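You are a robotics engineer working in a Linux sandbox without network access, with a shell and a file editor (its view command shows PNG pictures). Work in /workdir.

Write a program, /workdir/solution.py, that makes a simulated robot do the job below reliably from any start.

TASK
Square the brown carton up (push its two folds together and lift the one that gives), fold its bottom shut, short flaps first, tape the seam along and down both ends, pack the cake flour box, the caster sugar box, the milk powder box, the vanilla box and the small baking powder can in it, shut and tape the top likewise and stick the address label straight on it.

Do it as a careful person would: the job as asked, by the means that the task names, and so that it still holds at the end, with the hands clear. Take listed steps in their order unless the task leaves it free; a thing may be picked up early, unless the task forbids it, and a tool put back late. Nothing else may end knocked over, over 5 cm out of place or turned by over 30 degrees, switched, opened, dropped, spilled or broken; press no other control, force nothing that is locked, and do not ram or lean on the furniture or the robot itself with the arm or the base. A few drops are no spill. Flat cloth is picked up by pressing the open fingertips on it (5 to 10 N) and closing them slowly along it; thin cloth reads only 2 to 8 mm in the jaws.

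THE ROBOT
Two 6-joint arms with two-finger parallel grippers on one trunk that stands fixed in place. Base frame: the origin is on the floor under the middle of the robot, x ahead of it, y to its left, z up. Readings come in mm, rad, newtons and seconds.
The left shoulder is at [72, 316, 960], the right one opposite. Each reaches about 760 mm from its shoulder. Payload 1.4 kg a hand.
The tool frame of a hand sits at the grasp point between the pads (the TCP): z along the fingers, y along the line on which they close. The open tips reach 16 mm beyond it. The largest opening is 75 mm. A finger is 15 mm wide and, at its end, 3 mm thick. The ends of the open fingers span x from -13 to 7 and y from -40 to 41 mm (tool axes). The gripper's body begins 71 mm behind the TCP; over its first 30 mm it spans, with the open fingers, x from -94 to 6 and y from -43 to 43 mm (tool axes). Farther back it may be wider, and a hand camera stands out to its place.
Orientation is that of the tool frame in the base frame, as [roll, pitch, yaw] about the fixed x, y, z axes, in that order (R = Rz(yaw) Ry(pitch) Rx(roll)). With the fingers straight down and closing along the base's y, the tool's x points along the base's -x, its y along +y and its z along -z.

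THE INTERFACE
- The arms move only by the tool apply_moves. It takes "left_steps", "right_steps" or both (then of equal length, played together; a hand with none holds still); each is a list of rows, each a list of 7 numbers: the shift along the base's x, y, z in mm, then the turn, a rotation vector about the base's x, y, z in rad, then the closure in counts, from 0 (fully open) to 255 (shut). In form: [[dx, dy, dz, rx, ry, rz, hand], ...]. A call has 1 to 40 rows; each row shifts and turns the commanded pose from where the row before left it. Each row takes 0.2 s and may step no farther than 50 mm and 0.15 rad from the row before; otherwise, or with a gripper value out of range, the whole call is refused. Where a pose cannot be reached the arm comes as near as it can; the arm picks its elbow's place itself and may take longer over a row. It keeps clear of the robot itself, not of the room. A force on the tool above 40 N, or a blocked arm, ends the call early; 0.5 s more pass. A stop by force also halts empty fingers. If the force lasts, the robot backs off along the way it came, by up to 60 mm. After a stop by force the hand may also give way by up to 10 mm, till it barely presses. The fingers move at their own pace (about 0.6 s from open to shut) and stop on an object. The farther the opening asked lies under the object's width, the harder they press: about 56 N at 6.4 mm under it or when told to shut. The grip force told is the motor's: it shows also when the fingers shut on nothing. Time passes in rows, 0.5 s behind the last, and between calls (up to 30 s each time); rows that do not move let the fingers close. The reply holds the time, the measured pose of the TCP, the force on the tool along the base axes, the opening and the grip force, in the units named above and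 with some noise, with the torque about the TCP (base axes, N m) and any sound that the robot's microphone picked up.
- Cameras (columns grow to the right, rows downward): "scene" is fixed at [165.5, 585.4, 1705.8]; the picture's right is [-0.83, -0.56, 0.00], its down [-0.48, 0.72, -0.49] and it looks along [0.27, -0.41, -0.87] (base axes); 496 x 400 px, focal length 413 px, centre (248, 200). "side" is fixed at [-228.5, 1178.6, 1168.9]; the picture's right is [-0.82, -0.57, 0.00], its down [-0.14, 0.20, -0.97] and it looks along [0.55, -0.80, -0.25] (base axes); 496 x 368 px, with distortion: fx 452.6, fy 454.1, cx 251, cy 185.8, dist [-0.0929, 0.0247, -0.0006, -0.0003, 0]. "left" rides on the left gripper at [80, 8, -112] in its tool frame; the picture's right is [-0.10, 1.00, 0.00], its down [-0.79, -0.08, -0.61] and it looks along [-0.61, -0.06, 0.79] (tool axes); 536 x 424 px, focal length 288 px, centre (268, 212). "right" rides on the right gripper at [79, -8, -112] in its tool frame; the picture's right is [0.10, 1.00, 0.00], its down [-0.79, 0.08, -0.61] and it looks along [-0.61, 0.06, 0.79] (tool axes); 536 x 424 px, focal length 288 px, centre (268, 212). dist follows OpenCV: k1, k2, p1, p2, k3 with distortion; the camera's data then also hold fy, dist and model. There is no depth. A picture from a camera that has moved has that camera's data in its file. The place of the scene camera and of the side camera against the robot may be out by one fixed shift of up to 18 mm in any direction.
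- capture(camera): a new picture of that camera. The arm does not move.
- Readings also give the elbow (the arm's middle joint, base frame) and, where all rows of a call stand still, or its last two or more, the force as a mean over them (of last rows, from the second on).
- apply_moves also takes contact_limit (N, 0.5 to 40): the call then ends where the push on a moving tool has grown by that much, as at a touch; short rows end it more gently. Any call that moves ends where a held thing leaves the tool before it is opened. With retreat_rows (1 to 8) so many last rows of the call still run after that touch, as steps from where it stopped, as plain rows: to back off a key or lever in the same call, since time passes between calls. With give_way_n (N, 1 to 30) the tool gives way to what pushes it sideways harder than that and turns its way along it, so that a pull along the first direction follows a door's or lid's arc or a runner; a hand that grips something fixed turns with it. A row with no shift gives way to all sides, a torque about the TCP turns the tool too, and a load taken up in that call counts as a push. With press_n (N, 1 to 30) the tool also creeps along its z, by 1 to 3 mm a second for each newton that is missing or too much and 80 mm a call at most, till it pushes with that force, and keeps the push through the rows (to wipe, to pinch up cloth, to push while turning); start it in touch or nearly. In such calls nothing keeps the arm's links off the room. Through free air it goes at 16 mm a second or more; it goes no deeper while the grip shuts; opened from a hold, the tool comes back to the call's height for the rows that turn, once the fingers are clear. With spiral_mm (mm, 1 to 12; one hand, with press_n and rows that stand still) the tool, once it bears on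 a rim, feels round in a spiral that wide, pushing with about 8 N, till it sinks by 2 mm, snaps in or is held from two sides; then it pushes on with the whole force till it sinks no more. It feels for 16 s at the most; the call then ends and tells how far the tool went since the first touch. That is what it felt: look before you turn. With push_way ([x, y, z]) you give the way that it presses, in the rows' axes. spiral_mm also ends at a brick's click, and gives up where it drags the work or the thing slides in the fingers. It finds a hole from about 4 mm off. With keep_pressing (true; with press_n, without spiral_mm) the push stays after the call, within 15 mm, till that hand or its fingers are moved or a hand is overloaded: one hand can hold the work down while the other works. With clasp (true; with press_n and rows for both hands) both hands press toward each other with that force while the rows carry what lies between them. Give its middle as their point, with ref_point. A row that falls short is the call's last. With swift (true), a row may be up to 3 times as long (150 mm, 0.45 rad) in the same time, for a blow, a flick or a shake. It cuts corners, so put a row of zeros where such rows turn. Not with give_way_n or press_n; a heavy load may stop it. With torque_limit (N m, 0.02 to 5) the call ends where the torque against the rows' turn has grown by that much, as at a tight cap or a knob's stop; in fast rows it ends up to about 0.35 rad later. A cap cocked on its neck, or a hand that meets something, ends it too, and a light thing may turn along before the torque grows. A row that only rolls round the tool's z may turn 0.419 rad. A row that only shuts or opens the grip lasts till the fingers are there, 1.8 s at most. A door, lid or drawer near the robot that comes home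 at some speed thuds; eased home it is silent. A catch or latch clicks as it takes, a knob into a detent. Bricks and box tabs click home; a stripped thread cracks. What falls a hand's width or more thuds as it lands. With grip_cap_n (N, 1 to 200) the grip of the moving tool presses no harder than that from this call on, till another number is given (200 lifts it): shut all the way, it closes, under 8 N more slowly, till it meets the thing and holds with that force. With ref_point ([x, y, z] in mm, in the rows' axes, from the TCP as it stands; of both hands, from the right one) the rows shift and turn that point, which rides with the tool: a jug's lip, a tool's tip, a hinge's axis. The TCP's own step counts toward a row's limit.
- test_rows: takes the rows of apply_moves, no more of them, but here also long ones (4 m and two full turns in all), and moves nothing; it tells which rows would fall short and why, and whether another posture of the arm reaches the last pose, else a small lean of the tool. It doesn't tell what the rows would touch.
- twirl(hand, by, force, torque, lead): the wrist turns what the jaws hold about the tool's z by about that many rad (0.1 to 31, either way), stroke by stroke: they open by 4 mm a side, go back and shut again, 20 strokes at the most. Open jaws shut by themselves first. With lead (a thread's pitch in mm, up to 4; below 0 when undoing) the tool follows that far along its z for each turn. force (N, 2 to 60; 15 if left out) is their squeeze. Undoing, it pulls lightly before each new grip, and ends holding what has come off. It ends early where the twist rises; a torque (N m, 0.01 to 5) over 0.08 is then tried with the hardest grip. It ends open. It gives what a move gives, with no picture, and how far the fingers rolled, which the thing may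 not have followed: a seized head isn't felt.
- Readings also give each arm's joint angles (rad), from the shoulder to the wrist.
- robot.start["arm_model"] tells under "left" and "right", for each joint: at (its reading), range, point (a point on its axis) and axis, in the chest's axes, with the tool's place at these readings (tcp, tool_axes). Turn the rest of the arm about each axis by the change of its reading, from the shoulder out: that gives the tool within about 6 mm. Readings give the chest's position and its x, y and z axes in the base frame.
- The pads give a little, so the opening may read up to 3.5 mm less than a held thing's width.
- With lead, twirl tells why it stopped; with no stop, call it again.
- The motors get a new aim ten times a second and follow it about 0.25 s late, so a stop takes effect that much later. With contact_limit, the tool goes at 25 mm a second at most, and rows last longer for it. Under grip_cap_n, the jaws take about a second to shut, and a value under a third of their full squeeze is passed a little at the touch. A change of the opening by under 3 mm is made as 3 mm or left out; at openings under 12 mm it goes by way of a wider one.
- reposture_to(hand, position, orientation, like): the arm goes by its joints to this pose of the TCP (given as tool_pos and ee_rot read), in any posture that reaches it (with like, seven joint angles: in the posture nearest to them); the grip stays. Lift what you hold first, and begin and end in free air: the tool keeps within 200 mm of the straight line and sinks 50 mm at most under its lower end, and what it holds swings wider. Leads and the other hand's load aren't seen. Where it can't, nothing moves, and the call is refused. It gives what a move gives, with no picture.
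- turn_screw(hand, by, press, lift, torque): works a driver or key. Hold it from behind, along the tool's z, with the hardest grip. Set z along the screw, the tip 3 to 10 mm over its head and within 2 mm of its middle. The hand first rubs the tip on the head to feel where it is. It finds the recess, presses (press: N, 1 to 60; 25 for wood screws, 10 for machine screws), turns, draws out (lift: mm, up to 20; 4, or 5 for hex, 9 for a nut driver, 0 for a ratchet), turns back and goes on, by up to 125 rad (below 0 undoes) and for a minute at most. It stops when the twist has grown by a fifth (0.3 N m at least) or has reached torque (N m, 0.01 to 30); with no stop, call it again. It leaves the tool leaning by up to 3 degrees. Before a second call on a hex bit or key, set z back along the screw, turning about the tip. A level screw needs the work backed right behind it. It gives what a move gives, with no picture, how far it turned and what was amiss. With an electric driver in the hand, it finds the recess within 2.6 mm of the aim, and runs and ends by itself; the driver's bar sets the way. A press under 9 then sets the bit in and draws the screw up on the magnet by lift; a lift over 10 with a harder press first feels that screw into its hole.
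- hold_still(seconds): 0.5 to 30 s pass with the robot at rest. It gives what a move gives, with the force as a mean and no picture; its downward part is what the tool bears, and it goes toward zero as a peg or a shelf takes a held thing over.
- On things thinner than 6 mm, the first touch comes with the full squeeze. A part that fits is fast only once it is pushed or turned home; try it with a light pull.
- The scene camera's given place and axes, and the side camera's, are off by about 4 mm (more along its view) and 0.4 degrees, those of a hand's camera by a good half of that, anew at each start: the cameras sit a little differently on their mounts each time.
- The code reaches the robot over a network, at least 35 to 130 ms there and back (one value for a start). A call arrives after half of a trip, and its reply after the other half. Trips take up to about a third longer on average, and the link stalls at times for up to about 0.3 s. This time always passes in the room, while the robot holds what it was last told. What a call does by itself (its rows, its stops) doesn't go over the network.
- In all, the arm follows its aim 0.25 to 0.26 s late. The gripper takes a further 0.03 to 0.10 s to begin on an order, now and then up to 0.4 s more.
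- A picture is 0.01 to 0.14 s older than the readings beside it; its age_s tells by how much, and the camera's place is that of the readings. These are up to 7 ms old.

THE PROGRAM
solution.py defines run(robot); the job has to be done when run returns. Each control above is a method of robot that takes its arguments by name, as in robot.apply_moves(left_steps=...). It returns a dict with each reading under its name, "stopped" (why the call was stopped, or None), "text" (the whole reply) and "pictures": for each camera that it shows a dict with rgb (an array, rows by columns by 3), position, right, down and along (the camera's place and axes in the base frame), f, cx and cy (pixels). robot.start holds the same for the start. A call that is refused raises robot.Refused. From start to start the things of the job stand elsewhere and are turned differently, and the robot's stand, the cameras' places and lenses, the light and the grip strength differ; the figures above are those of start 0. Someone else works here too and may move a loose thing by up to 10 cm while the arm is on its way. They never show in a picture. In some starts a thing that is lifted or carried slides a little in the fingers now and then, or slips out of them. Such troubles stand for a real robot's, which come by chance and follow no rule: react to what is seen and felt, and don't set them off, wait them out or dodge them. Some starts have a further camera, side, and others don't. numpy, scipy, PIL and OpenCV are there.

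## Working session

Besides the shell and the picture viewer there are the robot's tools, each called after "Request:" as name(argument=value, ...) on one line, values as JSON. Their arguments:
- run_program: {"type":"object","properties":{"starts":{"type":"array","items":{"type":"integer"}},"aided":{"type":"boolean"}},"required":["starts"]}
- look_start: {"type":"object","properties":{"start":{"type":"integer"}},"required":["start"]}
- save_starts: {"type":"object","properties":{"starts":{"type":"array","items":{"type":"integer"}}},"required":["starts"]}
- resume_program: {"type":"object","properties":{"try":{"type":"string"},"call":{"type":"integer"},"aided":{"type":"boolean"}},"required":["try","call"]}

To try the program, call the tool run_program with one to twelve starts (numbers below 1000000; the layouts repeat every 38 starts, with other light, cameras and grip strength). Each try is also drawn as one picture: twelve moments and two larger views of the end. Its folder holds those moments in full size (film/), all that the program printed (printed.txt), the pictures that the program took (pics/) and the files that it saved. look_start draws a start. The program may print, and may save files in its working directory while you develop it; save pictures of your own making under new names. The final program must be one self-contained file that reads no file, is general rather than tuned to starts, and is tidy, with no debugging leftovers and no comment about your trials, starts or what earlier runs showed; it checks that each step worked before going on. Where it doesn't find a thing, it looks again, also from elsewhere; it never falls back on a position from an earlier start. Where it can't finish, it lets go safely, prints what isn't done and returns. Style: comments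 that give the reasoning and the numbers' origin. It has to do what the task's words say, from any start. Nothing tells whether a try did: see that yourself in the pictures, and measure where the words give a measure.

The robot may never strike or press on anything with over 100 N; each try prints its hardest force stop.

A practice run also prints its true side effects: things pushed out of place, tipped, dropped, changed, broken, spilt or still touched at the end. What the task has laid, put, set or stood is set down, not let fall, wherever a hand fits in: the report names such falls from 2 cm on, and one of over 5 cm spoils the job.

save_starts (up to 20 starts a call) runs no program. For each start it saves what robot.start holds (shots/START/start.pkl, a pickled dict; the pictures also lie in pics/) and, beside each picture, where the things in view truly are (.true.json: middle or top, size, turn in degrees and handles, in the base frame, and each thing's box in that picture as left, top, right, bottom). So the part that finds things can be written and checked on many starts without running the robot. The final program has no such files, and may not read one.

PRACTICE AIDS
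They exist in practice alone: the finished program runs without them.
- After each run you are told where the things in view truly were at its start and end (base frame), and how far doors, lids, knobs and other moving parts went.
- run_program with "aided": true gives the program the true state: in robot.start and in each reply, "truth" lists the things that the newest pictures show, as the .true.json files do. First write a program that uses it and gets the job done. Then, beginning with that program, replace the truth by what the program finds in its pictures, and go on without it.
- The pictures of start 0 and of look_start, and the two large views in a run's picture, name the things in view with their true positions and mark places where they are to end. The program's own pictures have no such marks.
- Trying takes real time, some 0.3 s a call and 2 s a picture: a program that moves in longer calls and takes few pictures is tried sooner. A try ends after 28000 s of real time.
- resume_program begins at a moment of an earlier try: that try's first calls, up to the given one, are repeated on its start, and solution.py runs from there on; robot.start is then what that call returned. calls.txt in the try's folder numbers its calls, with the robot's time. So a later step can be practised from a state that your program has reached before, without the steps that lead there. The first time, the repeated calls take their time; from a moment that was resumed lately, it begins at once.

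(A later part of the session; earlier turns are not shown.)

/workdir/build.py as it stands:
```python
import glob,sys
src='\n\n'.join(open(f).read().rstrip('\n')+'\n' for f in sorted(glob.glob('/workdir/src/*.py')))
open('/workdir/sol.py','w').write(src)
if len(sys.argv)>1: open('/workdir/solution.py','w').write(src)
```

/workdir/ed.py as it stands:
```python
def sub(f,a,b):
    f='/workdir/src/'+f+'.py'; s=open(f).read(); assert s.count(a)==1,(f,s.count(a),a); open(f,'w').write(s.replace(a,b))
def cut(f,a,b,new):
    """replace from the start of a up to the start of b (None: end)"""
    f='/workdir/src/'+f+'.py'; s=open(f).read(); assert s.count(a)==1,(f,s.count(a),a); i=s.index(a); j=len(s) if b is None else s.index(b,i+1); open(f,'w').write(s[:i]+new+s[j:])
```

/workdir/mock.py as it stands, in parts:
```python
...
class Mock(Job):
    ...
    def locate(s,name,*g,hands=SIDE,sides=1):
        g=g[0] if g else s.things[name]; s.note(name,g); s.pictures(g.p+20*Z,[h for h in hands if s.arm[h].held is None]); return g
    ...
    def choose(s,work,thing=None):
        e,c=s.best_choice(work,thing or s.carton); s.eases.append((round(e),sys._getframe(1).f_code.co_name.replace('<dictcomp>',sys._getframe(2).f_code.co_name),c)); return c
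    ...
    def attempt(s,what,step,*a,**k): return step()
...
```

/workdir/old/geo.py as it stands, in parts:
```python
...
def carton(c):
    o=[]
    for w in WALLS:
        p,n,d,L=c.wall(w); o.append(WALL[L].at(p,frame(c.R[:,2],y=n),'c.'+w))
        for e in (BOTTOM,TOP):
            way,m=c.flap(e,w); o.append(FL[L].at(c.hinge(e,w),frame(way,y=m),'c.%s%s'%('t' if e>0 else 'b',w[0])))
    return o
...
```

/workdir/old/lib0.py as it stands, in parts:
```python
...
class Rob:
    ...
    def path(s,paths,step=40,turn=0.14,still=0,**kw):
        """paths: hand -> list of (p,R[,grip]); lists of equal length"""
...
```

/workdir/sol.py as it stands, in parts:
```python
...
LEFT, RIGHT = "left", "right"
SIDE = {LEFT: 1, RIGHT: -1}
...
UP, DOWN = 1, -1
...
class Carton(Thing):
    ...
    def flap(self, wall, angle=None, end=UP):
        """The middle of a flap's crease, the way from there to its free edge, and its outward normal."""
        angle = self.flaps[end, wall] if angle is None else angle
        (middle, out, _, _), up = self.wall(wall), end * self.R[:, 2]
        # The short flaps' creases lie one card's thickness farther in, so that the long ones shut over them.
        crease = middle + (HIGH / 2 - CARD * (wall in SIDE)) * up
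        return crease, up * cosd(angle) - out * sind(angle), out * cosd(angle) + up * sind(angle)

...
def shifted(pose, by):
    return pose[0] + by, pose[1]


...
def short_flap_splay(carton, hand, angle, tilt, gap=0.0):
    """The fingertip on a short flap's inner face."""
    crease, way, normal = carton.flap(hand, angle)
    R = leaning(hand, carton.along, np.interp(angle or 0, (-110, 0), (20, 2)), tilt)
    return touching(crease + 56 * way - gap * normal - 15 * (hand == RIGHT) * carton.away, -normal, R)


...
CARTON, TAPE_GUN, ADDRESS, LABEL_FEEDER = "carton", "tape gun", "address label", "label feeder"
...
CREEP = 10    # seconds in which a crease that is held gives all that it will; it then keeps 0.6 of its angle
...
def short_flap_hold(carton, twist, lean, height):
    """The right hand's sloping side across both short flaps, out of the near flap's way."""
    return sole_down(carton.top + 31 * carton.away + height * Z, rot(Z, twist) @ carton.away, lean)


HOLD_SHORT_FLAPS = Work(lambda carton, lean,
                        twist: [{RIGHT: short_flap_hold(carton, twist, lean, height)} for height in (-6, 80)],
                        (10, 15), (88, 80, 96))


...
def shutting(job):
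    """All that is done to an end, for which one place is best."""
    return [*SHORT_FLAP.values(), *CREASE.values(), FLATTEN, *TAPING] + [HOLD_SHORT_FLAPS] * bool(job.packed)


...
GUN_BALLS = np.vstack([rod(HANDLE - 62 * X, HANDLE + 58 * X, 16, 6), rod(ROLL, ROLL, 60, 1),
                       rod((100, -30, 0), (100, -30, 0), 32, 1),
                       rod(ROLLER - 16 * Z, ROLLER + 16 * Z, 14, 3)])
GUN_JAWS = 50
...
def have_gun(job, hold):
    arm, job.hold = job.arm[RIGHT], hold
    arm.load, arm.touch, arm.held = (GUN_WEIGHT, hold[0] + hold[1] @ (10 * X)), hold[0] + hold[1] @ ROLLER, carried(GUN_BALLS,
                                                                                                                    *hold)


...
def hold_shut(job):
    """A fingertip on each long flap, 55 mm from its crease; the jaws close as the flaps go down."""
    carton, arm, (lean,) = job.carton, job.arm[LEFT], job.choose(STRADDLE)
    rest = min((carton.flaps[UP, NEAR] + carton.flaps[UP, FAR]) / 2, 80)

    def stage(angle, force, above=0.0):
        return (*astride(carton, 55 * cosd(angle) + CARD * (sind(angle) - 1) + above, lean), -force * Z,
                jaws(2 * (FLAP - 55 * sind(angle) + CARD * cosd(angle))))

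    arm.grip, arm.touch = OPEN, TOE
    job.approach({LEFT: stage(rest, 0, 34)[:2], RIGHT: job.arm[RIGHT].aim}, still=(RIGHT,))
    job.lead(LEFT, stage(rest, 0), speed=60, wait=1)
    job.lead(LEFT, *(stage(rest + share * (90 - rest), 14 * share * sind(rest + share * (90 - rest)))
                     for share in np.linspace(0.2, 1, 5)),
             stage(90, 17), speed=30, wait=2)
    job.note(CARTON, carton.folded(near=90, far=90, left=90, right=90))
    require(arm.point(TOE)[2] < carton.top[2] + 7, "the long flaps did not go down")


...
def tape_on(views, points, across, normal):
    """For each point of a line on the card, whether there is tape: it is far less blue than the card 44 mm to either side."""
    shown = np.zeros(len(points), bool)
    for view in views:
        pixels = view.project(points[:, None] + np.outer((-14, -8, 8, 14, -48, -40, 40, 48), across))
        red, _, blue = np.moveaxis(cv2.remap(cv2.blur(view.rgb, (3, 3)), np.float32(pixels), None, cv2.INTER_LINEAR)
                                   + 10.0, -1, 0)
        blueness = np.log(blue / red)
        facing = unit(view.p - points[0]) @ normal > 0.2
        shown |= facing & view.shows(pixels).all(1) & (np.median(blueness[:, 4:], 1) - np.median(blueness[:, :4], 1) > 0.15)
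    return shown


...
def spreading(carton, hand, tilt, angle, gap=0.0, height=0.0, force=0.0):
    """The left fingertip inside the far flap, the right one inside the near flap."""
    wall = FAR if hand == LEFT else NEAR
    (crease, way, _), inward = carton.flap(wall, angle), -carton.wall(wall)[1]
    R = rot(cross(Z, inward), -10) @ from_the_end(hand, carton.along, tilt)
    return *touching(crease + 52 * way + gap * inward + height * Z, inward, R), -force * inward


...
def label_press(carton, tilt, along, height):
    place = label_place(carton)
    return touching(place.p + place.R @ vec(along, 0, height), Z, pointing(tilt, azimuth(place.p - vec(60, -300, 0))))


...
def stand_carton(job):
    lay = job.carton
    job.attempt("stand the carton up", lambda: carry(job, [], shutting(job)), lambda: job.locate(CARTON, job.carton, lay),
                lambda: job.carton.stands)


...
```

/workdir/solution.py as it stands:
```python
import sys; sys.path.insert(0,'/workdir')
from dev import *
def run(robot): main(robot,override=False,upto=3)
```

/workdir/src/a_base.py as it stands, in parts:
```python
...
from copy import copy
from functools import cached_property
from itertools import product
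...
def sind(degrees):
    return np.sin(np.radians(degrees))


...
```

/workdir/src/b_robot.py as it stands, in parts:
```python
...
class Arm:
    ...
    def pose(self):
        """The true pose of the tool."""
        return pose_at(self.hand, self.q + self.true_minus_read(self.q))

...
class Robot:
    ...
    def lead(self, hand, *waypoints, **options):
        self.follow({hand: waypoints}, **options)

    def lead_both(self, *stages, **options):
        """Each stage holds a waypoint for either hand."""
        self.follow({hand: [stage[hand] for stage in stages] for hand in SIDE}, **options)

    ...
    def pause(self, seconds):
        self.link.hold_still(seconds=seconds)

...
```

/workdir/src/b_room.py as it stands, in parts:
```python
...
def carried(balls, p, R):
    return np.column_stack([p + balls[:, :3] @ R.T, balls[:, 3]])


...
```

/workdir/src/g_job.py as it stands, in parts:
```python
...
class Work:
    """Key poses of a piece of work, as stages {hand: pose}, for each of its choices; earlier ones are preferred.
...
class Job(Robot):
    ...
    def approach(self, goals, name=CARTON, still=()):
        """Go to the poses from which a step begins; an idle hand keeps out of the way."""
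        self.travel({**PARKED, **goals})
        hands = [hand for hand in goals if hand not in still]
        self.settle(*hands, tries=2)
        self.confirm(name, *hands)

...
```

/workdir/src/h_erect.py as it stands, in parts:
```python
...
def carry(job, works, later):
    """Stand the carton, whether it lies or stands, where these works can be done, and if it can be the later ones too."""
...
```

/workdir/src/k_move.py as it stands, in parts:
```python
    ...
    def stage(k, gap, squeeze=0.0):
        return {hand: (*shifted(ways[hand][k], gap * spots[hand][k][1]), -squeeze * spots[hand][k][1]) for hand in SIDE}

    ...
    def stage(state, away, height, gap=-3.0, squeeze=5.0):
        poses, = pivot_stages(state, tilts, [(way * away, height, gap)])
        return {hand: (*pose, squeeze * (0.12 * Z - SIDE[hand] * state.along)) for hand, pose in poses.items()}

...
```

```bash
cd /workdir && cat > /tmp/tidy2.py <<'E'
import sys; sys.path.insert(0,'/workdir')
from ed import *
sub('i_shut','''HOLD_SHORT_FLAPS = Work(lambda carton, lean,
                        twist: [{RIGHT: short_flap_hold(carton, twist, lean, height)} for height in (-6, 80)],
                        (10, 15), (88, 80, 96))
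''','''HOLD_SHORT_FLAPS = Work(lambda carton, lean, twist: [{RIGHT: short_flap_hold(carton, twist, lean, up)} for up in (-6, 80)],
                        (10, 15), (88, 80, 96))
''')
sub('j_tape','''                       rod((100, -30, 0), (100, -30, 0), 32, 1),
                       rod(ROLLER''','''                       rod((100, -30, 0), (100, -30, 0), 32, 1), rod(ROLLER''')
sub('j_tape','''    arm, job.hold = job.arm[RIGHT], hold
    arm.load, arm.touch, arm.held = (GUN_WEIGHT, hold[0] + hold[1] @ (10 * X)), hold[0] + hold[1] @ ROLLER, carried(GUN_BALLS,
                                                                                                                    *hold)
''','''    arm, (p, R), job.hold = job.arm[RIGHT], hold, hold
    arm.load, arm.touch, arm.held = (GUN_WEIGHT, p + R @ (10 * X)), p + R @ ROLLER, carried(GUN_BALLS, p, R)
''')
sub('j_tape','''    job.lead(LEFT, *(stage(rest + share * (90 - rest), 14 * share * sind(rest + share * (90 - rest)))
                     for share in np.linspace(0.2, 1, 5)),
             stage(90, 17), speed=30, wait=2)
''','''    way = [(rest + share * (90 - rest), 14 * share) for share in np.linspace(0.2, 1, 5)]
    job.lead(LEFT, *(stage(angle, force * sind(angle)) for angle, force in way), stage(90, 17), speed=30, wait=2)
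''')
sub('j_tape','''        red, _, blue = np.moveaxis(cv2.remap(cv2.blur(view.rgb, (3, 3)), np.float32(pixels), None, cv2.INTER_LINEAR)
                                   + 10.0, -1, 0)
        blueness = np.log(blue / red)
''','''        rgb = cv2.remap(cv2.blur(view.rgb, (3, 3)), np.float32(pixels), None, cv2.INTER_LINEAR) + 10.0
        blueness = np.log(rgb[..., 2] / rgb[..., 0])
''')
E
python3 /tmp/tidy2.py; cat src/k_move.py src/l_pack.py
```

```text
# ----------------------------------------------------------------------------------------------
# Moving the erect carton with two fingertips: sliding it, turning it round, and turning it over.
# ----------------------------------------------------------------------------------------------
# The very end of a finger slides on card with next to no friction. Its outer side holds, as long as the wall's
# normal is 1.3 times nearer to the closing direction than to the fingers'. These turns do, for a normal along x.
POKE_TURNS = [rot(X, swing) @ rot(Y, lean) @ frame(-Z, y=X) @ rot(Z, roll + half)
              for lean, rolls in ((33, (-22, 0, 22)), (24, (-50, -25, 0, 25, 50)), (15, (-66, -45, 45, 66)))
              for roll, half, swing in product(rolls, (0, 180), range(-75, 76, 15))]


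def poke(p, normal, R):
    """The fingers' end is centred on p, so that it rolls from corner to corner and does not drag the wall along."""
    return with_point(p - ((TIP_CORNERS - TIP) @ (normal @ R)).min() * normal, R)


def pokes(job, hand, spots):
    """The smoothest run of poses that keeps a fingertip on the spots (point, normal, carton), for as many as can be reached."""
    fixed, layers, total, last = job.room.boxes(but=(CARTON,)), [], None, None
    for p, normal, carton in spots:
        options, boxes, to_wall = [], fixed + carton.boxes(), rot(Z, azimuth(normal))
        for pose in (poke(p, normal, to_wall @ R) for R in POKE_TURNS):
            q, room = joints_for(hand, *pose, job.arm[hand].offset)
            if room > 0.1 and (last is None or np.linalg.norm(last - q * JOINT_LEVER, axis=1).min() < 260):
                # The farther from the touch, the more room is asked for.
                balls = arm_balls(hand, q, 0)
                far = np.linalg.norm(balls[:, :3] - p, axis=1)
                gap = gaps((balls + np.outer(np.clip(0.12 * far - 3, 0, 14), (0, 0, 0, 1)))[far > 26], boxes).min()
                if gap > 0 and job.arm[hand].room(shifted(pose, 22 * normal)) > 0.02:
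                    options.append((pose, q * JOINT_LEVER, 60 * max(0, 0.4 - room) + 6 * max(0, 4 - gap)))
        if not options:
            break
        poses, postures, costs = zip(*options)
        sums = np.zeros((len(poses), 1)) if last is None else total + (cdist(postures, last) / 20) ** 2
        total, last = sums.min(1) + costs, np.array(postures)
        layers.append((poses, sums.argmin(1)))
    way, k = [], layers and total.argmin()
    for poses, before in reversed(layers):
        way.insert(0, poses[k])
        k = before[k]
    return way


def clasping(job, states, wall, height, asides):
    """Take the carton through these states between the right fingertip on a wall and the left one opposite.

    They lie so far over the walls' middles and, anticlockwise, aside of them. Returns for how many states the arms' reach
    lasts, and the function that does it. A squeeze of 8 N holds 5 N; the table's friction on the full carton is some 2 N.
    """
    def spot(state, name, aside):
        middle, normal, _, _ = state.wall(name)
        return middle + CARD * normal + aside * cross(Z, normal) + height * Z, normal, state

    spots = {hand: [spot(state, name, aside) for state in states]
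             for hand, name, aside in zip(SIDE, (OPPOSITE[wall], wall), asides)}
    ways = {hand: pokes(job, hand, spots[hand]) for hand in SIDE}
    count = min(map(len, ways.values()))

    def stage(k, gap, squeeze=0.0):
        return {hand: (*shifted(ways[hand][k], gap * spots[hand][k][1]), -squeeze * spots[hand][k][1]) for hand in SIDE}

    def act():
        for arm in job.arm.values():
            arm.grip, arm.touch = SHUT, TIP
        job.approach({hand: pose[:2] for hand, pose in stage(0, 20).items()})
        job.lead_both(stage(0, -4), speed=40, wait=1)
        job.lead_both(*(stage(k, -4, 8) for k in range(count)), speed=60, wait=2)
        job.lead_both(stage(count - 1, 0), stage(count - 1, 22), speed=50)
        job.locate(CARTON, states[count - 1])

    return count, act


def on_the_way(carton, goal, turn):
    shares = np.linspace(0, 1, int(abs(turn) / 16) + 3)
    return [carton.put(*(carton.p + share * (goal.p - carton.p))[:2], azimuth(carton.along) + share * turn) for share in shares]


def slide_carton(job, goal):
    """Clasp it by the middles of its end walls; where flaps overhang them, by its long walls, or beside or under the flaps."""
    states, plans = on_the_way(job.carton, goal, azimuth(goal.along) - azimuth(job.carton.along)), []
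    for wall, height, aside in ((RIGHT, 5, 0), (NEAR, 10, 0), (RIGHT, 10, 56), (NEAR, 10, 60), (RIGHT, -30, 0)):
        plans.append(clasping(job, states, wall, height, (aside, -aside)))
        if plans[-1][0] == len(states):
            break
    count, act = max(plans, key=lambda plan: plan[0])
    require(count > 1, "the fingers cannot get at the carton's walls")
    act()


def turning_stroke(job, goal, most):
    """Clasp two opposite walls and turn the carton anticlockwise; 6 mm off their middles the squeeze itself helps."""
    carton, plans = job.carton, []
    for wall in WALLS:
        # The right fingertip can follow its wall from the side near the robot round to the far side.
        start = azimuth(carton.wall(wall)[1])
        turn = min(most, -35 - start)
        if start > -168 and turn > 5:
            states = on_the_way(carton, goal, turn)
            count, act = clasping(job, states, wall, 20, (6, 6))
            plans.append((turn * (count - 1) / (len(states) - 1), act))
    turn, act = max(plans, key=lambda plan: plan[0], default=(0, None))
    require(turn > 5, "the fingers cannot get at the carton's walls")
    act()


def turn_round(job, goal):
    """Turn the carton anticlockwise till it stands as the goal does, with its ends swapped."""
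    def missing():
        return (azimuth(goal.along) + 180 - azimuth(job.carton.along) + 45) % 360 - 45

    for _ in range(6):
        if missing() < 9:
            return job.note(CARTON, job.carton.ends_swapped())
        job.attempt("turn the carton round", lambda: turning_stroke(job, goal, missing()), done=lambda: missing() < 9)
    raise Trouble("could not turn the carton round")


def arrange(job, works, later=(), headings=HEADINGS):
    """See to it that the carton stands square, where these works can be done, and if it can be the later ones too."""
    for _ in range(3):
        carton = job.carton
        if not job.suits(works, carton):
            goal = job.standing_place(works, later, carton, headings)
            elsewhere = distance(goal.pose, carton.pose) > 10
            if elsewhere and carton.firm:
                slide_carton(job, goal)
            elif elsewhere:
                carry(job, works, later)
        # Pushed at its ends, a carton that is more than 7 degrees out of square folds up.
        if not job.carton.firm and abs(job.carton.skew - 90) > 5:
            handle(job, SHEAR, job.carton)


def pivot_of(carton):
    """Where the carton is to hang: 41 mm from its middle toward the open end, which is 30 mm beyond its centre of gravity.

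    Bottom up, it has to begin tipping while it still rests on the table, else it breaks loose late and swings wildly.
    For that the pivot lies 20 mm aside: the carton's 1.2 N then outdo the fingertips' friction of about 15 N mm.
    """
    return carton.p - 41 * carton.taped[0] * (carton.R[:, 2] + 0.49 * carton.stands * carton.away)


def pivot_stages(carton, tilts, places):
    """The fingertips on the end walls, at each (away from the pivot, height over the table, gap)."""
    under = pivot_of(carton) * [1, 1, 0] + TABLE * Z
    return [{hand: end_clasp(hand, under + away * carton.away + height * Z, carton.along, gap, tilt)
             for hand, tilt in zip(SIDE, tilts)}
            for away, height, gap in places]


# Its corners lie up to 137 mm from the pivot. It hangs 30 degrees short of upright, and is rolled the rest on the table.
HANGING = 152
ROLLING_OFF = ((-55, HANGING), (-52, 142), (-20, 124), (0, 97))
CLASP_TILTS = ((20, 34), (20, 45), (34, 34), (10, 45))
CLASP = Work(lambda carton, tilts: pivot_stages(carton.but(taped=(UP,)), tilts, ((0, 80, 24), (15, HANGING, 0))), CLASP_TILTS)
UNCLASP = Work(lambda carton, tilts: pivot_stages(carton, tilts, ((*ROLLING_OFF[0], 0), (*ROLLING_OFF[-1], 24))), CLASP_TILTS)


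def rolled(carton, angle):
    """With its taped end turned so far away from the robot, from straight up."""
    R = rot(carton.along, angle) @ np.column_stack([carton.along, -carton.away, Z])
    carton = (carton if UP in carton.taped else carton.faces_swapped()).at(carton.p, R).resting()
    return carton.faces_swapped() if angle == 180 else carton


def find_rolled(job):
    """Upright and bottom up, the carton has the same outline; the tape on top tells them apart."""
    carton = job.locate(CARTON, job.carton, *(rolled(job.carton, angle) for angle in (180, 90, -90)))
    if carton.stands:
        seam = rolled(carton, 0).top + np.outer(range(-90, 91, 15), carton.along)
        bottom_up = tape_on(job.pictures(carton.p + 20 * Z, SIDE), seam, carton.away, Z).mean() > 0.6
        if bottom_up != (UP in carton.taped):
            job.locate(CARTON, rolled(carton, 0 if bottom_up else 180))


def turn_over(job):
    """Lifted by two fingertips, the carton tips over between them by itself, whether it stands bottom up or lies on a side."""
    arrange(job, [CLASP])
    carton = job.carton
    goal = job.standing_place([UNCLASP], [*OPENING, *packing(job, SLOTS)], rolled(carton, 180), range(100, 131, 5))
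    (tilts,) = job.choose(Work(lambda state, tilts: CLASP.stages(state, tilts) + UNCLASP.stages(goal, tilts), CLASP_TILTS))
    # From its side it hangs straight, so it is set down with no more roll than the way it came asks for.
    way = 1 if carton.stands else 0.4 * np.sign(carton.R[:, 2] @ carton.away)
    low = pivot_of(carton)[2] - TABLE

    def stage(state, away, height, gap=-3.0, squeeze=5.0):
        poses, = pivot_stages(state, tilts, [(way * away, height, gap)])
        return {hand: (*pose, squeeze * (0.12 * Z - SIDE[hand] * state.along)) for hand, pose in poses.items()}

    for arm in job.arm.values():
        arm.grip, arm.touch = SHUT, TIP
    job.approach({hand: pose[:2] for hand, pose in stage(carton, 0, low, 24).items()})
    job.lead_both(stage(carton, 0, low, -5, 0), speed=40, wait=1)
    job.lead_both(stage(carton, 0, low), speed=40, wait=2)
    job.lead_both(stage(carton, 15, low + 12), stage(carton, 15, 115), speed=30)
    # Slowly while its corners pass under the pivot, for little damps the swing.
    job.lead_both(stage(carton, 15, HANGING), speed=10, wait=4)
    job.note(CARTON, goal)
    job.lead_both(stage(goal, *ROLLING_OFF[0]), speed=40, wait=3)
    job.lead_both(*(stage(goal, *place) for place in ROLLING_OFF[1:]), speed=25, wait=2)
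    job.lead_both(*(stage(goal, *ROLLING_OFF[-1], gap, 0) for gap in (0, 25)), speed=50)
    find_rolled(job)
    require(UP not in job.carton.taped, "the carton did not tip over")
# ----------------------------------------------------------------------------------------------
# Packing. The hand is 200 mm long with its camera, so the flaps are first bent out of its way.
# ----------------------------------------------------------------------------------------------
def spreading(carton, hand, tilt, angle, gap=0.0, height=0.0, force=0.0):
    """The left fingertip inside the far flap, the right one inside the near flap."""
    wall = FAR if hand == LEFT else NEAR
    (crease, way, _), inward = carton.flap(wall, angle), -carton.wall(wall)[1]
    R = rot(cross(Z, inward), -10) @ from_the_end(hand, carton.along, tilt)
    return *touching(crease + 52 * way + gap * inward + height * Z, inward, R), -force * inward


SPREAD = {hand: Work(lambda carton, tilt,
                     hand=hand: [{hand: spreading(carton, hand, tilt, 0, 15, 45)}, {hand: spreading(carton, hand, tilt, -22)}],
                     (33, 40)) for hand in SIDE}
SPLAY = Work(lambda carton, *tilts: [{hand: shifted(short_flap_splay(carton, hand, angle, tilt, gap), height * Z)
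                                      for hand, tilt in zip(SIDE, tilts)}
                                     for angle, gap, height in ((0, 20, 45), (-52, 0, 0))], (12, 24), (26, 38, 14))
OPENING = [*SPREAD.values(), SPLAY]


def spread_long_flaps(job):
    """Leaning in ever so little, they would jam the short flaps."""
    arrange(job, SPREAD.values(), [SPLAY, *packing(job, SLOTS)])
    carton, tilts = job.carton, {hand: job.choose(SPREAD[hand])[0] for hand in SIDE}

    def stage(angle, *more):
        return {hand: spreading(carton, hand, tilts[hand], angle, *more) for hand in SIDE}

    for arm in job.arm.values():
        arm.grip, arm.touch = SHUT, TIP
    job.approach({hand: pose[:2] for hand, pose in stage(None, 15, 45).items()})
    job.lead_both(stage(None, 15), stage(None, 6), stage(-22, 0, 0, 6), speed=60, wait=2)
    job.pause(CREEP / 2)
    job.lead_both(stage(None, 4), stage(None, 8, 45), speed=70)
    job.locate(CARTON, carton.folded(near=-8, far=-8))
    require(max(job.carton.flaps[UP, NEAR], job.carton.flaps[UP, FAR]) < 1, "a long flap still leans in")


def splay_short_flaps(job):
    """To their stop at 45 degrees, from where they come back to 35. That takes some 6 N."""
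    arrange(job, [SPLAY], packing(job, SLOTS))
    carton, tilts = job.carton, dict(zip(SIDE, job.choose(SPLAY)))

    def stage(angle, gap=0.0, height=0.0, force=0.0):
        return {hand: (*shifted(short_flap_splay(carton, hand, angle, tilts[hand], gap), height * Z),
                       force * carton.flap(hand, angle)[2])
                for hand in SIDE}

    job.approach({hand: pose[:2] for hand, pose in stage(None, 20, 45).items()})
    first = min(carton.flaps[UP, hand] for hand in SIDE)
    job.lead_both(stage(None, 16), stage(None),
                  *(stage(first + share * (-52 - first), force=7 * share) for share in np.linspace(0.2, 1, 5)),
                  speed=70, wait=2)
    job.pause(CREEP / 2)
    job.lead_both(stage(-40, force=2), stage(-25), stage(-25, 25, 30), speed=90)
    job.locate(CARTON, carton.folded(left=-34, right=-34))
    require(max(job.carton.flaps[UP, hand] for hand in SIDE) < -14, "a short flap is still in the way")


# Where the goods go, in this order: along the seam, away from the robot, and over the carton's floor.
# The boxes lie lengthwise in two rows with room for a finger between them; the can stands on the flour.
# The long boxes go to the left end, for there the hand's camera must stay back from the flap.
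SLOTS = {FLOUR: (46, 36, 0), SUGAR: (46, -37, 0), MILK: (-47, -40, 0), VANILLA: (-59, 40, 0), CAN: (20, 38, 40)}
GOODS_GRIP = 16     # N: twenty times the heaviest box's weight, and gentle on card


def size_of(name):
    return GOODS[name].bulk[0].size


def slot(carton, name, lean=0.0):
    """A good in its place; leant, its top tips toward the carton's middle and it stands on its inner edge."""
    (along, away, height), size = SLOTS[name], size_of(name)
    middle = carton.p + along * carton.along + away * carton.away + (height + size[2] / 2 + CARD - HIGH / 2) * Z
    edge, tip = np.sign(away) * size[1] / 2 * carton.away + size[2] / 2 * Z, rot(carton.along, -np.sign(away) * lean)
    return GOODS[name].at(middle - edge + tip @ edge, tip @ np.column_stack([carton.along, -carton.away, Z]))


def goods_grasp(good, pitch, offset, depth=17.0):
    """Across the good's width, the tips so deep; pitched, so that the hand's body rises clear of the right flap."""
    return good.p + good.R @ vec(offset, 0, good.bulk[0].size[2] / 2 + 16 - depth), good.R @ rot(Y, pitch) @ frame(-Z, x=X)


def lowering(carton, name, lean, grasp, heights):
    """The hand so high over a good's place. At the top, the wrist's range asks for a pitch of 25 degrees."""
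    good, heights = slot(carton, name, lean), np.minimum(heights, 185 - SLOTS[name][2])
    (p, R), more = goods_grasp(good, *grasp), max(25 - grasp[0], 0)
    return [(p + height * good.R[:, 2], rot(good.R[:, 1], more * max(height - 25, 0) / 160) @ R) for height in heights]


# The grasps, as pitch and offset, with which the hand's camera clears the left flap and its fingers the right one.
GRASPS = {FLOUR: ((0, -11), (5, -22), (10, -30)), SUGAR: ((0, -11), (5, -20), (10, -28)),
          MILK: ((25, 0), (20, 14), (15, 22), (30, -8)), VANILLA: ((25, 11), (30, 4), (20, 22)), CAN: ((10, 0), (0, 0), (15, 0))}


def picking(good, pitch, offset, turn, cant, righted):
    """Poses at a good, and before and over it.

    Canted sideways, the hand reaches farther; righted from its pitch, it clears the robot. The good tips into line later.
    """
    good = good.changed(vec(0, 0, 0, 0, 0, turn))
    pose, tip = goods_grasp(good, pitch - righted, offset), rot(good.R[:, 0], cant)
    grasp = with_point(pose[0] + pose[1] @ TIP, tip @ pose[1])
    return grasp, shifted(grasp, 32 * tip[:, 2]), shifted(grasp, 42 * tip[:, 2] + 15 * Z)


def best_picking(job, name, grasp, beside):
    """The room that is left at best, and for that the spare opening of the jaws and how the hand is turned."""
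    def room(spare, *turns):
        stages = [{LEFT: pose, **beside} for pose in picking(job.things[name], *grasp, *turns)]
        return min(EASY, job.ease(stages, (name, "tray", "table"), size_of(name)[1] + spare))

    choices = product((22, 14), range(0, 360, 20 if name == CAN else 180), (0, -7, 7, -14, 14, -20, 20), {0, grasp[0]})
    return max(((room(*choice), *choice) for choice in choices), key=lambda c: c[0] + (c[1] - abs(c[3])) / 4 - c[4] / 3)


def packing(job, names):
    """Lowering these goods into the carton, and fetching them from beside its splayed flaps."""
    def works(name):
        poses = picking(job.things[name], *GRASPS[name][0], *best_picking(job, name, GRASPS[name][0], {})[2:])
        return (Work(lambda carton, grasp: [{LEFT: pose} for pose in lowering(carton, name, 12, grasp, (0, 80, 185))],
                     GRASPS[name]),
                Work(lambda carton: [{LEFT: pose, CARTON: carton.folded(left=-38, near=-10, far=-10)} for pose in poses],
                     touches=(*GOODS, "tray", "table", "robot"), slack=np.inf))

    return [work for name in names for work in works(name)]


def way_in(job, name):
    """The lean, the grasp's pitch and offset, and the picking that keep the hand farthest from all else."""
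    # Flaps and walls are thickened outward, so that a finger that pokes through one shows as deep in it.
    panels = job.carton.boxes()
    boxes = [Box(panel.p + 38 * panel.R[:, 1], panel.R, panel.size + 76 * Y) for panel in panels[:4] + panels[8:]]
    boxes += [box for packed in job.packed for box in slot(job.carton, packed).boxes()]
    pickings = {grasp: best_picking(job, name, grasp, {CARTON: job.carton}) for grasp in GRASPS[name]}

    def score(lean, grasp):
        poses = lowering(job.carton, name, lean, grasp, (0, 25, 50, 80, 110, 185))
        gap = min(gaps(arm_balls(LEFT, joints_for(LEFT, *pose)[0], size_of(name)[1] + 6), boxes).min() for pose in poses[:-1])
        reach = min(job.arm[LEFT].room(pose) for pose in poses)
        room, *_, righted = pickings[grasp]
        return min(gap, 8) + 2 * min(room, ENOUGH) + 300 * min(reach, 0.05) - 0.05 * lean - 0.1 * (abs(grasp[1]) + righted)

    lean, grasp = max(product((8, 11, 14), pickings), key=lambda choice: score(*choice))
    return lean, *grasp, *pickings[grasp][1:]


def has_good(job, name):
    return abs(job.arm[LEFT].width + 1 - size_of(name)[1]) < 4


def let_go_of(job, name):
    arm, wider = job.arm[LEFT], jaws(max(size_of(name)[1] + 9, job.arm[LEFT].width + 6))
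    arm.held, arm.load = None, (0.0, 0 * Z)
    job.grip({LEFT: wider}, wait=3)
    job.grip({LEFT: wider}, wait=1, grip_cap_n=200)


def stow(job, name, lean, grasp):
    job.bring(LEFT, lambda carton: lowering(carton, name, lean, grasp, [185])[0])
    require(has_good(job, name), "it slipped out of the fingers")
    # A hand that stops short has set the good on its neighbour: there is room toward the right end.
    for along in (0, -9):
        low, down = (shifted(pose, along * job.carton.along) for pose in lowering(job.carton, name, lean, grasp, (42, -1)))
        job.lead(LEFT, low, speed=90, wait=1)
        job.settle(LEFT, tries=1)
        job.lead(LEFT, down, speed=40, wait=1)
        if job.arm[LEFT].pose()[0][2] < down[0][2] + 13:
            break


def note_packed(job, name):
    job.packed.append(name)
    job.forget(name)


def look_inside(job, name):
    """Look down into the carton, along its seam: for the good in its place, then anywhere.

    The walls hide much of it, so a low merit will do; an empty place gives up to 0.22, and the whole floor 0.32.
    """
    carton, views = job.carton, []
    swing = azimuth(carton.along) - job.bearing(LEFT, carton.p)
    for more, far, turns, least in ((0, 24, range(-12, 13, 4), 0.27), (-15, 150, range(0, 180, 10), 0.36)):
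        views += job.pictures(carton.p - 20 * Z, [LEFT], swing + more, 340, 65)
        good, sure = found(slot(carton, name), views, bulk_of(job.things, name), grid(far, far, 6), turns)
        if sure >= least and carton.encloses(good.p):
            return note_packed(job, name)


def pack(job, name):
    waiting = [other for other in SLOTS if other not in job.packed]
    arrange(job, packing(job, [name]), packing(job, waiting[1:]))
    arm, size, good = job.arm[LEFT], size_of(name), job.things[name]
    lean, pitch, offset, spare, turn, cant, righted = way_in(job, name)
    grasp, before, over = picking(good, pitch, offset, turn, cant, righted)
    depth = 17 + size[1] / 2 * sind(abs(cant))
    held = Box(*hold_of(good, goods_grasp(good, pitch - righted, offset, depth)), size)
    arm.grip, arm.touch = jaws(size[1] + spare), 0 * Z
    job.approach({LEFT: over}, name)
    job.lead(LEFT, before, wait=1)
    job.settle(LEFT, tries=2)
    job.lead(LEFT, grasp, speed=60, wait=1)
    try:
        job.grip({LEFT: SHUT}, wait=6, grip_cap_n=GOODS_GRIP)
        require(has_good(job, name), "the fingers missed it")
        # The goods weigh about as much as water does, less two fifths.
        arm.held, arm.load = np.column_stack([held.corners(), np.full(8, 4)]), (size.prod() / 170000, held.p)
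        del job.room.things[name]
        job.lead(LEFT, before, over, speed=100)
        stow(job, name, lean, (pitch, offset, depth))
        require(has_good(job, name), "it slipped out of the fingers")
    except Trouble:
        if has_good(job, name):
            job.withdraw()
            job.travel({LEFT: over})
            job.lead(LEFT, before, grasp, speed=60, wait=2)
        elif arm.held is not None:
            good = job.under_hand(LEFT, good, (held.p, held.R))
        let_go_of(job, name)
        job.note(name, good)
        raise
    let_go_of(job, name)
    job.note(name, slot(job.carton, name))
    job.lead(LEFT, *lowering(job.carton, name, lean, (pitch, offset, depth), [175]), speed=100)
    require(job.locate(CARTON).encloses(job.things[name].p), "it was set down beside the carton")
    note_packed(job, name)


def pack_goods(job):
    def look_for(name):
        good = job.things[name]
        if job.locate(CARTON).encloses(good.p, 40):
            look_inside(job, name)
        if name not in job.packed:
            neighbours = [other for other in ("tray", *SLOTS) if other != name and other not in job.packed]
            if job.carton.encloses(job.locate_with(neighbours, name, good, good.changed(vec(0, 0, 0, 0, 0, 90)), hands=[LEFT]).p):
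                note_packed(job, name)

    job.attempt("spread the long flaps", lambda: spread_long_flaps(job))
    job.attempt("splay the short flaps", lambda: splay_short_flaps(job))
    for name in SLOTS:
        job.attempt(f"pack the {name}", lambda: pack(job, name), lambda: look_for(name), lambda: name in job.packed)
```

```bash
cd /workdir && cat src/m_label.py
```

```text
# ----------------------------------------------------------------------------------------------
# The label. As the leaflet shows it: lengthwise on one long flap, centred, from the edge to the seam.
# ----------------------------------------------------------------------------------------------
LABEL_BITE = 20.0    # the label overhangs the feeder's peel bar by some 28 mm
LABEL_BALLS = np.array(list(product((-13, 37, 87), (-30, 30), (-8,), (16.0,))))


def label_axes(skew):
    """The tool's axes in those of the pinched end; the hand is skewed to stay clear of the robot."""
    return rot(Z, skew) @ frame(X, y=Z)


def label_jaws(pitch):
    """The opening at which the upper fingertip passes 6 mm over the label while the lower one is 4 mm under it."""
    return (LABEL_BITE * sind(pitch) + 10) / cosd(pitch)


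def label_pinch(label, skew, pitch, width, bend=0.0, back=0.0, height=0.0):
    """The lower finger's face under the free end, which is bent up about the first third; or so far back from there and over it."""
    end = label.p + label.R @ (LABEL_LENGTH / 3 * vec(-0.5 - cosd(bend), 0, sind(bend)) + vec(-back, 0, height))
    R = label.R @ rot(Y, pitch)
    return with_point(end + R @ vec(LABEL_BITE, 0, width / 2), R @ label_axes(skew))


def before_label(label, pitch, skew, height):
    return label_pinch(label, skew, pitch, label_jaws(pitch), 0, LABEL_BITE * cosd(pitch) + 7, height)


class HangingLabel(Thing):
    """The label in the jaws, with p at the fingertips: from its pinched third on, the other two droop."""

    spread = (5, 5, 2, 2, 2, 4, 8, 8)

    def __init__(self, p, R):
        self.p, self.R, self.droops = p, R, vec(15, 3)

    def changed(self, by):
        by = np.pad(by, (0, 8 - len(by)))
        return super().changed(by).but(droops=self.droops + by[6:])

    def boxes(self):
        thirds, start = [], -LABEL_BITE * X
        for droop in np.cumsum([0, *self.droops]):
            R = rot(Y, droop)
            thirds.append(Box(start + LABEL_LENGTH / 6 * R[:, 0], R, (LABEL_LENGTH / 3, LABEL_WIDTH, 0.4)))
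            start = start + LABEL_LENGTH / 3 * R[:, 0]
        return self.placed(thirds)

    solids = boxes

    def edges(self):
        """Its outline: the creases between the thirds do not show."""
        ends, faces = box_edges(self.boxes())
        kept = [12 * third + edge for third in range(3) for edge in range(4)] + [4, 6, 29, 31]
        return ends[kept], faces[kept]


def label_place(carton):
    """On the long flap to the right, its free end toward the robot."""
    along = carton.along * np.sign(carton.along[0])
    return LABEL.at(carton.top + 36 * cross(along, Z), np.column_stack([along, cross(Z, along), Z]))


def laying(carton, hold, back, height):
    """The hand with the label's far end dipped by 25 degrees, the pinched end so far back from its place and over it."""
    place = label_place(carton)
    return holding(place.at(place.p + place.R @ vec(LABEL_BITE - LABEL_LENGTH / 2 - back, 0, height), place.R @ rot(Y, 25)), hold)


def label_press(carton, tilt, along, height):
    place = label_place(carton)
    return touching(place.p + place.R @ vec(along, 0, height), Z, pointing(tilt, azimuth(place.p - vec(60, -300, 0))))


# The far end touches first; then the hand comes down on an arc about it, opens a little and draws back.
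LAYING_ARC = (-18, 85), (-16, 52), (-7, 35), (-2, 20), (0, 6)
DRAWING_BACK = (12, 9), (40, 10), (60, 50)
PINCHING = Work(lambda label, *choice: [{RIGHT: before_label(label, *choice, height)} for height in (-4, 40, 90)],
                (35, 45, 53, 60, 65), (15, 24, 5), touches=(ADDRESS, LABEL_FEEDER), width=40, enough=2 * ENOUGH)
PRESSING = Work(lambda carton,
                tilt: [{RIGHT: label_press(carton, tilt, along, height)} for along, height in ((-45, 0), (45, 0), (0, 40))],
                (20, 32, 44), touches=(ADDRESS,))


def take_label(job, pitch, skew):
    """The hand cannot lie level here. So the lower finger first lifts the free end, which the jaws then bend down."""
    label, arm, width = job.things[ADDRESS], job.arm[RIGHT], label_jaws(pitch)

    def pose(opening, bend, height=0.0):
        return *label_pinch(label, skew, pitch, opening, bend, 0, height), 0 * Z, jaws(opening)

    arm.grip, arm.touch = jaws(width), TIP
    job.approach({RIGHT: before_label(label, pitch, skew, 40)}, ADDRESS)
    view = job.look(RIGHT)
    view.doubt = ON_HAND
    label = fitted(label, (4, 4, 4, 0, 0, 2), [view], [], CLOSE_REACHES)[0]
    job.lead(RIGHT, before_label(label, pitch, skew, -4), speed=60, wait=1)
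    job.settle(RIGHT, tries=2)
    job.lead(RIGHT, pose(width, 0, -4), speed=30, wait=1)
    job.lead(RIGHT, *(pose(share * width, (1 - share) * pitch) for share in np.linspace(0.9, 0, 10)), speed=15, wait=3)
    require(arm.width < 2, "the fingers caught the feeder")
    del job.room.things[ADDRESS]
    arm.held = carried(LABEL_BALLS, TIP, label_axes(skew).T)
    job.lead(RIGHT, pose(0, pitch, 40), pose(0, pitch, 85), speed=40, wait=1)


def put_label_back(job):
    label, (pitch, skew) = job.things[ADDRESS], job.choose(PINCHING, job.things[ADDRESS])
    job.travel({RIGHT: label_pinch(label, skew, pitch, 0, pitch, 0, 85)})
    job.lead(RIGHT, label_pinch(label, skew, pitch, 0, pitch), speed=40, wait=1)
    job.arm[RIGHT].held = None
    job.grip({RIGHT: jaws(label_jaws(pitch))}, wait=3)


def measure_label(job):
    """The other hand's camera tells whether the label came along, and how it has shifted and turned between the pads."""
    arm, (at, axes), views = job.arm[RIGHT], job.hold, []
    guess, arm.held = HangingLabel(arm.point(at), arm.pose()[1] @ axes), LABEL_BALLS[:0]
    for swing in (0, -40, 30):
        views += job.pictures(guess.p + 45 * guess.R[:, 0] - 10 * Z, [LEFT], swing, 330)
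        label, sure = found(guess, views, [], grid(16, 16, 4), range(-12, 13, 4))
        if sure >= SURE:
            p, R = hold_of(label, guess.pose)
            return at + axes @ (p * [1, 1, 0]), axes @ rot(Z, azimuth(R[:, 0]))
    arm.held = None
    raise Trouble("the label is not in the fingers")


def lay_label(job):
    arm = job.arm[RIGHT]
    if arm.held is None:
        pitch, skew = job.choose(PINCHING, job.things[ADDRESS])
        job.hold = TIP, label_axes(skew).T
        places = LAYING_ARC[::4] + DRAWING_BACK[1:]
        work = Work(lambda carton: [{RIGHT: laying(carton, job.hold, *place)} for place in places])
        arrange(job, [work, PRESSING], headings=range(35, 81, 5))
        take_label(job, pitch, skew)
    job.bring(RIGHT, lambda carton: laying(carton, job.hold, *LAYING_ARC[0]))
    hold = measure_label(job)
    job.lead(RIGHT, *(laying(job.carton, hold, *place) for place in LAYING_ARC), speed=30, wait=1)
    arm.held = None
    job.grip({RIGHT: jaws(10)}, wait=4)
    job.lead(RIGHT, *(laying(job.carton, hold, *place) for place in DRAWING_BACK), speed=30)


def press_label(job):
    carton, arm, (tilt,) = job.carton, job.arm[RIGHT], job.choose(PRESSING)
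    arm.grip, arm.touch = SHUT, TIP
    job.approach({RIGHT: label_press(carton, tilt, 0, 40)})
    for along in (38, 0, -38):
        job.lead(RIGHT, *((*label_press(carton, tilt, along, height), -force * Z)
                          for height, force in ((15, 0), (-2, 0), (-2, 7))), speed=40, wait=3)
        job.lead(RIGHT, (*label_press(carton, tilt, along, 0), 0 * Z), label_press(carton, tilt, along, 15), speed=60)
    job.lead(RIGHT, label_press(carton, tilt, -38, 40))
    label = job.locate(ADDRESS, label_place(carton))
    return abs(azimuth(label.R.T @ label_place(carton).R[:, 0]))


def stick_label(job):
    arm = job.arm[RIGHT]

    def look_again():
        job.travel(PARKED)
        job.locate(CARTON)
        if arm.held is None:
            job.locate_with([LABEL_FEEDER], ADDRESS, hands=[RIGHT])

    try:
        job.attempt("lay the label on", lambda: lay_label(job), look_again)
    finally:
        if arm.held is not None:
            put_label_back(job)
    require(job.attempt("press the label down", lambda: press_label(job)) < 6, "the label is askew")
```

```bash
cd /workdir && cat > /tmp/tidy3.py <<'E'
import sys; sys.path.insert(0,'/workdir')
from ed import *
sub('k_move','''             for hand, tilt in zip(SIDE, tilts)}
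            for away, height, gap in places]''','''             for hand, tilt in zip(SIDE, tilts)} for away, height, gap in places]''')
cut('l_pack','SPREAD = {hand: Work(lambda carton, tilt,','OPENING = [','''def spreading_work(hand):
    places = (0, 15, 45), (-22, 0, 0)
    return Work(lambda carton, tilt: [{hand: spreading(carton, hand, tilt, *place)} for place in places], (33, 40))


def splaying(carton, tilts, angle, gap=0.0, height=0.0, force=0.0):
    """Each fingertip inside its short flap."""
    return {hand: (*shifted(short_flap_splay(carton, hand, angle, tilt, gap), height * Z), force * carton.flap(hand, angle)[2])
            for hand, tilt in zip(SIDE, tilts)}


SPREAD = {hand: spreading_work(hand) for hand in SIDE}
SPLAY = Work(lambda carton, *tilts: [splaying(carton, tilts, 0, 20, 45), splaying(carton, tilts, -52)], (12, 24), (26, 38, 14))
''')
cut('l_pack','''    carton, tilts = job.carton, dict(zip(SIDE, job.choose(SPLAY)))''','''    job.pause(CREEP / 2)
    job.lead_both(stage(-40''','''    carton = job.carton
    stage, first = partial(splaying, carton, job.choose(SPLAY)), min(carton.flaps[UP, hand] for hand in SIDE)
    job.approach({hand: pose[:2] for hand, pose in stage(None, 20, 45).items()})
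    pushes = [stage(first + share * (-52 - first), force=7 * share) for share in np.linspace(0.2, 1, 5)]
    job.lead_both(stage(None, 16), stage(None), *pushes, speed=70, wait=2)
''')
sub('a_base','from functools import cached_property','from functools import cached_property, partial')
sub('m_label','''    """The lower finger's face under the free end, which is bent up about the first third; or so far back from there and over it."""
''','''    """The lower finger's face under the free end, which is bent up about the first third; or so far back and over it."""
''')
sub('m_label','''PRESSING = Work(lambda carton,
                tilt: [{RIGHT: label_press(carton, tilt, along, height)} for along, height in ((-45, 0), (45, 0), (0, 40))],
''','''PRESSING = Work(lambda carton, tilt: [{RIGHT: label_press(carton, tilt, *place)} for place in ((-45, 0), (45, 0), (0, 40))],
''')
sub('z_run','''    job.attempt("stand the carton up", lambda: carry(job, [], shutting(job)), lambda: job.locate(CARTON, job.carton, lay),
                lambda: job.carton.stands)''','''    job.attempt("stand the carton up", lambda: carry(job, [], shutting(job)),
                lambda: job.locate(CARTON, job.carton, lay), lambda: job.carton.stands)''')
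E
python3 /tmp/tidy3.py; export OPENBLAS_NUM_THREADS=1; python3 build.py; python3 lint.py; python3 mock.py "[0]" 2>&1 | tail -3; grep -E "While|FAILED|BAD" runs/087_start*/log.txt; grep -c . runs/087_start115/log.txt
```

```text
unused []
unused members set()
unused in refined {'views', 'others'}
3083 lines; over 130: 0
0 e352 from 491,21,80 506,108,80 466,20,110 466,80,120 478,20,110 490,20,75 | low | near SLIDE@ready_for_short_flaps=61 SLIDE@lay_label=0 | 57s
runs/087_start127/log.txt:While trying to square the carton up: the fingers are not on the folds.
8
```

```bash
cd /workdir && python3 build.py x && python3 -c "import solution" && cp solution.py old/solution_088.py && wc solution.py
```

```text
  3082  20359 156591 solution.py
```

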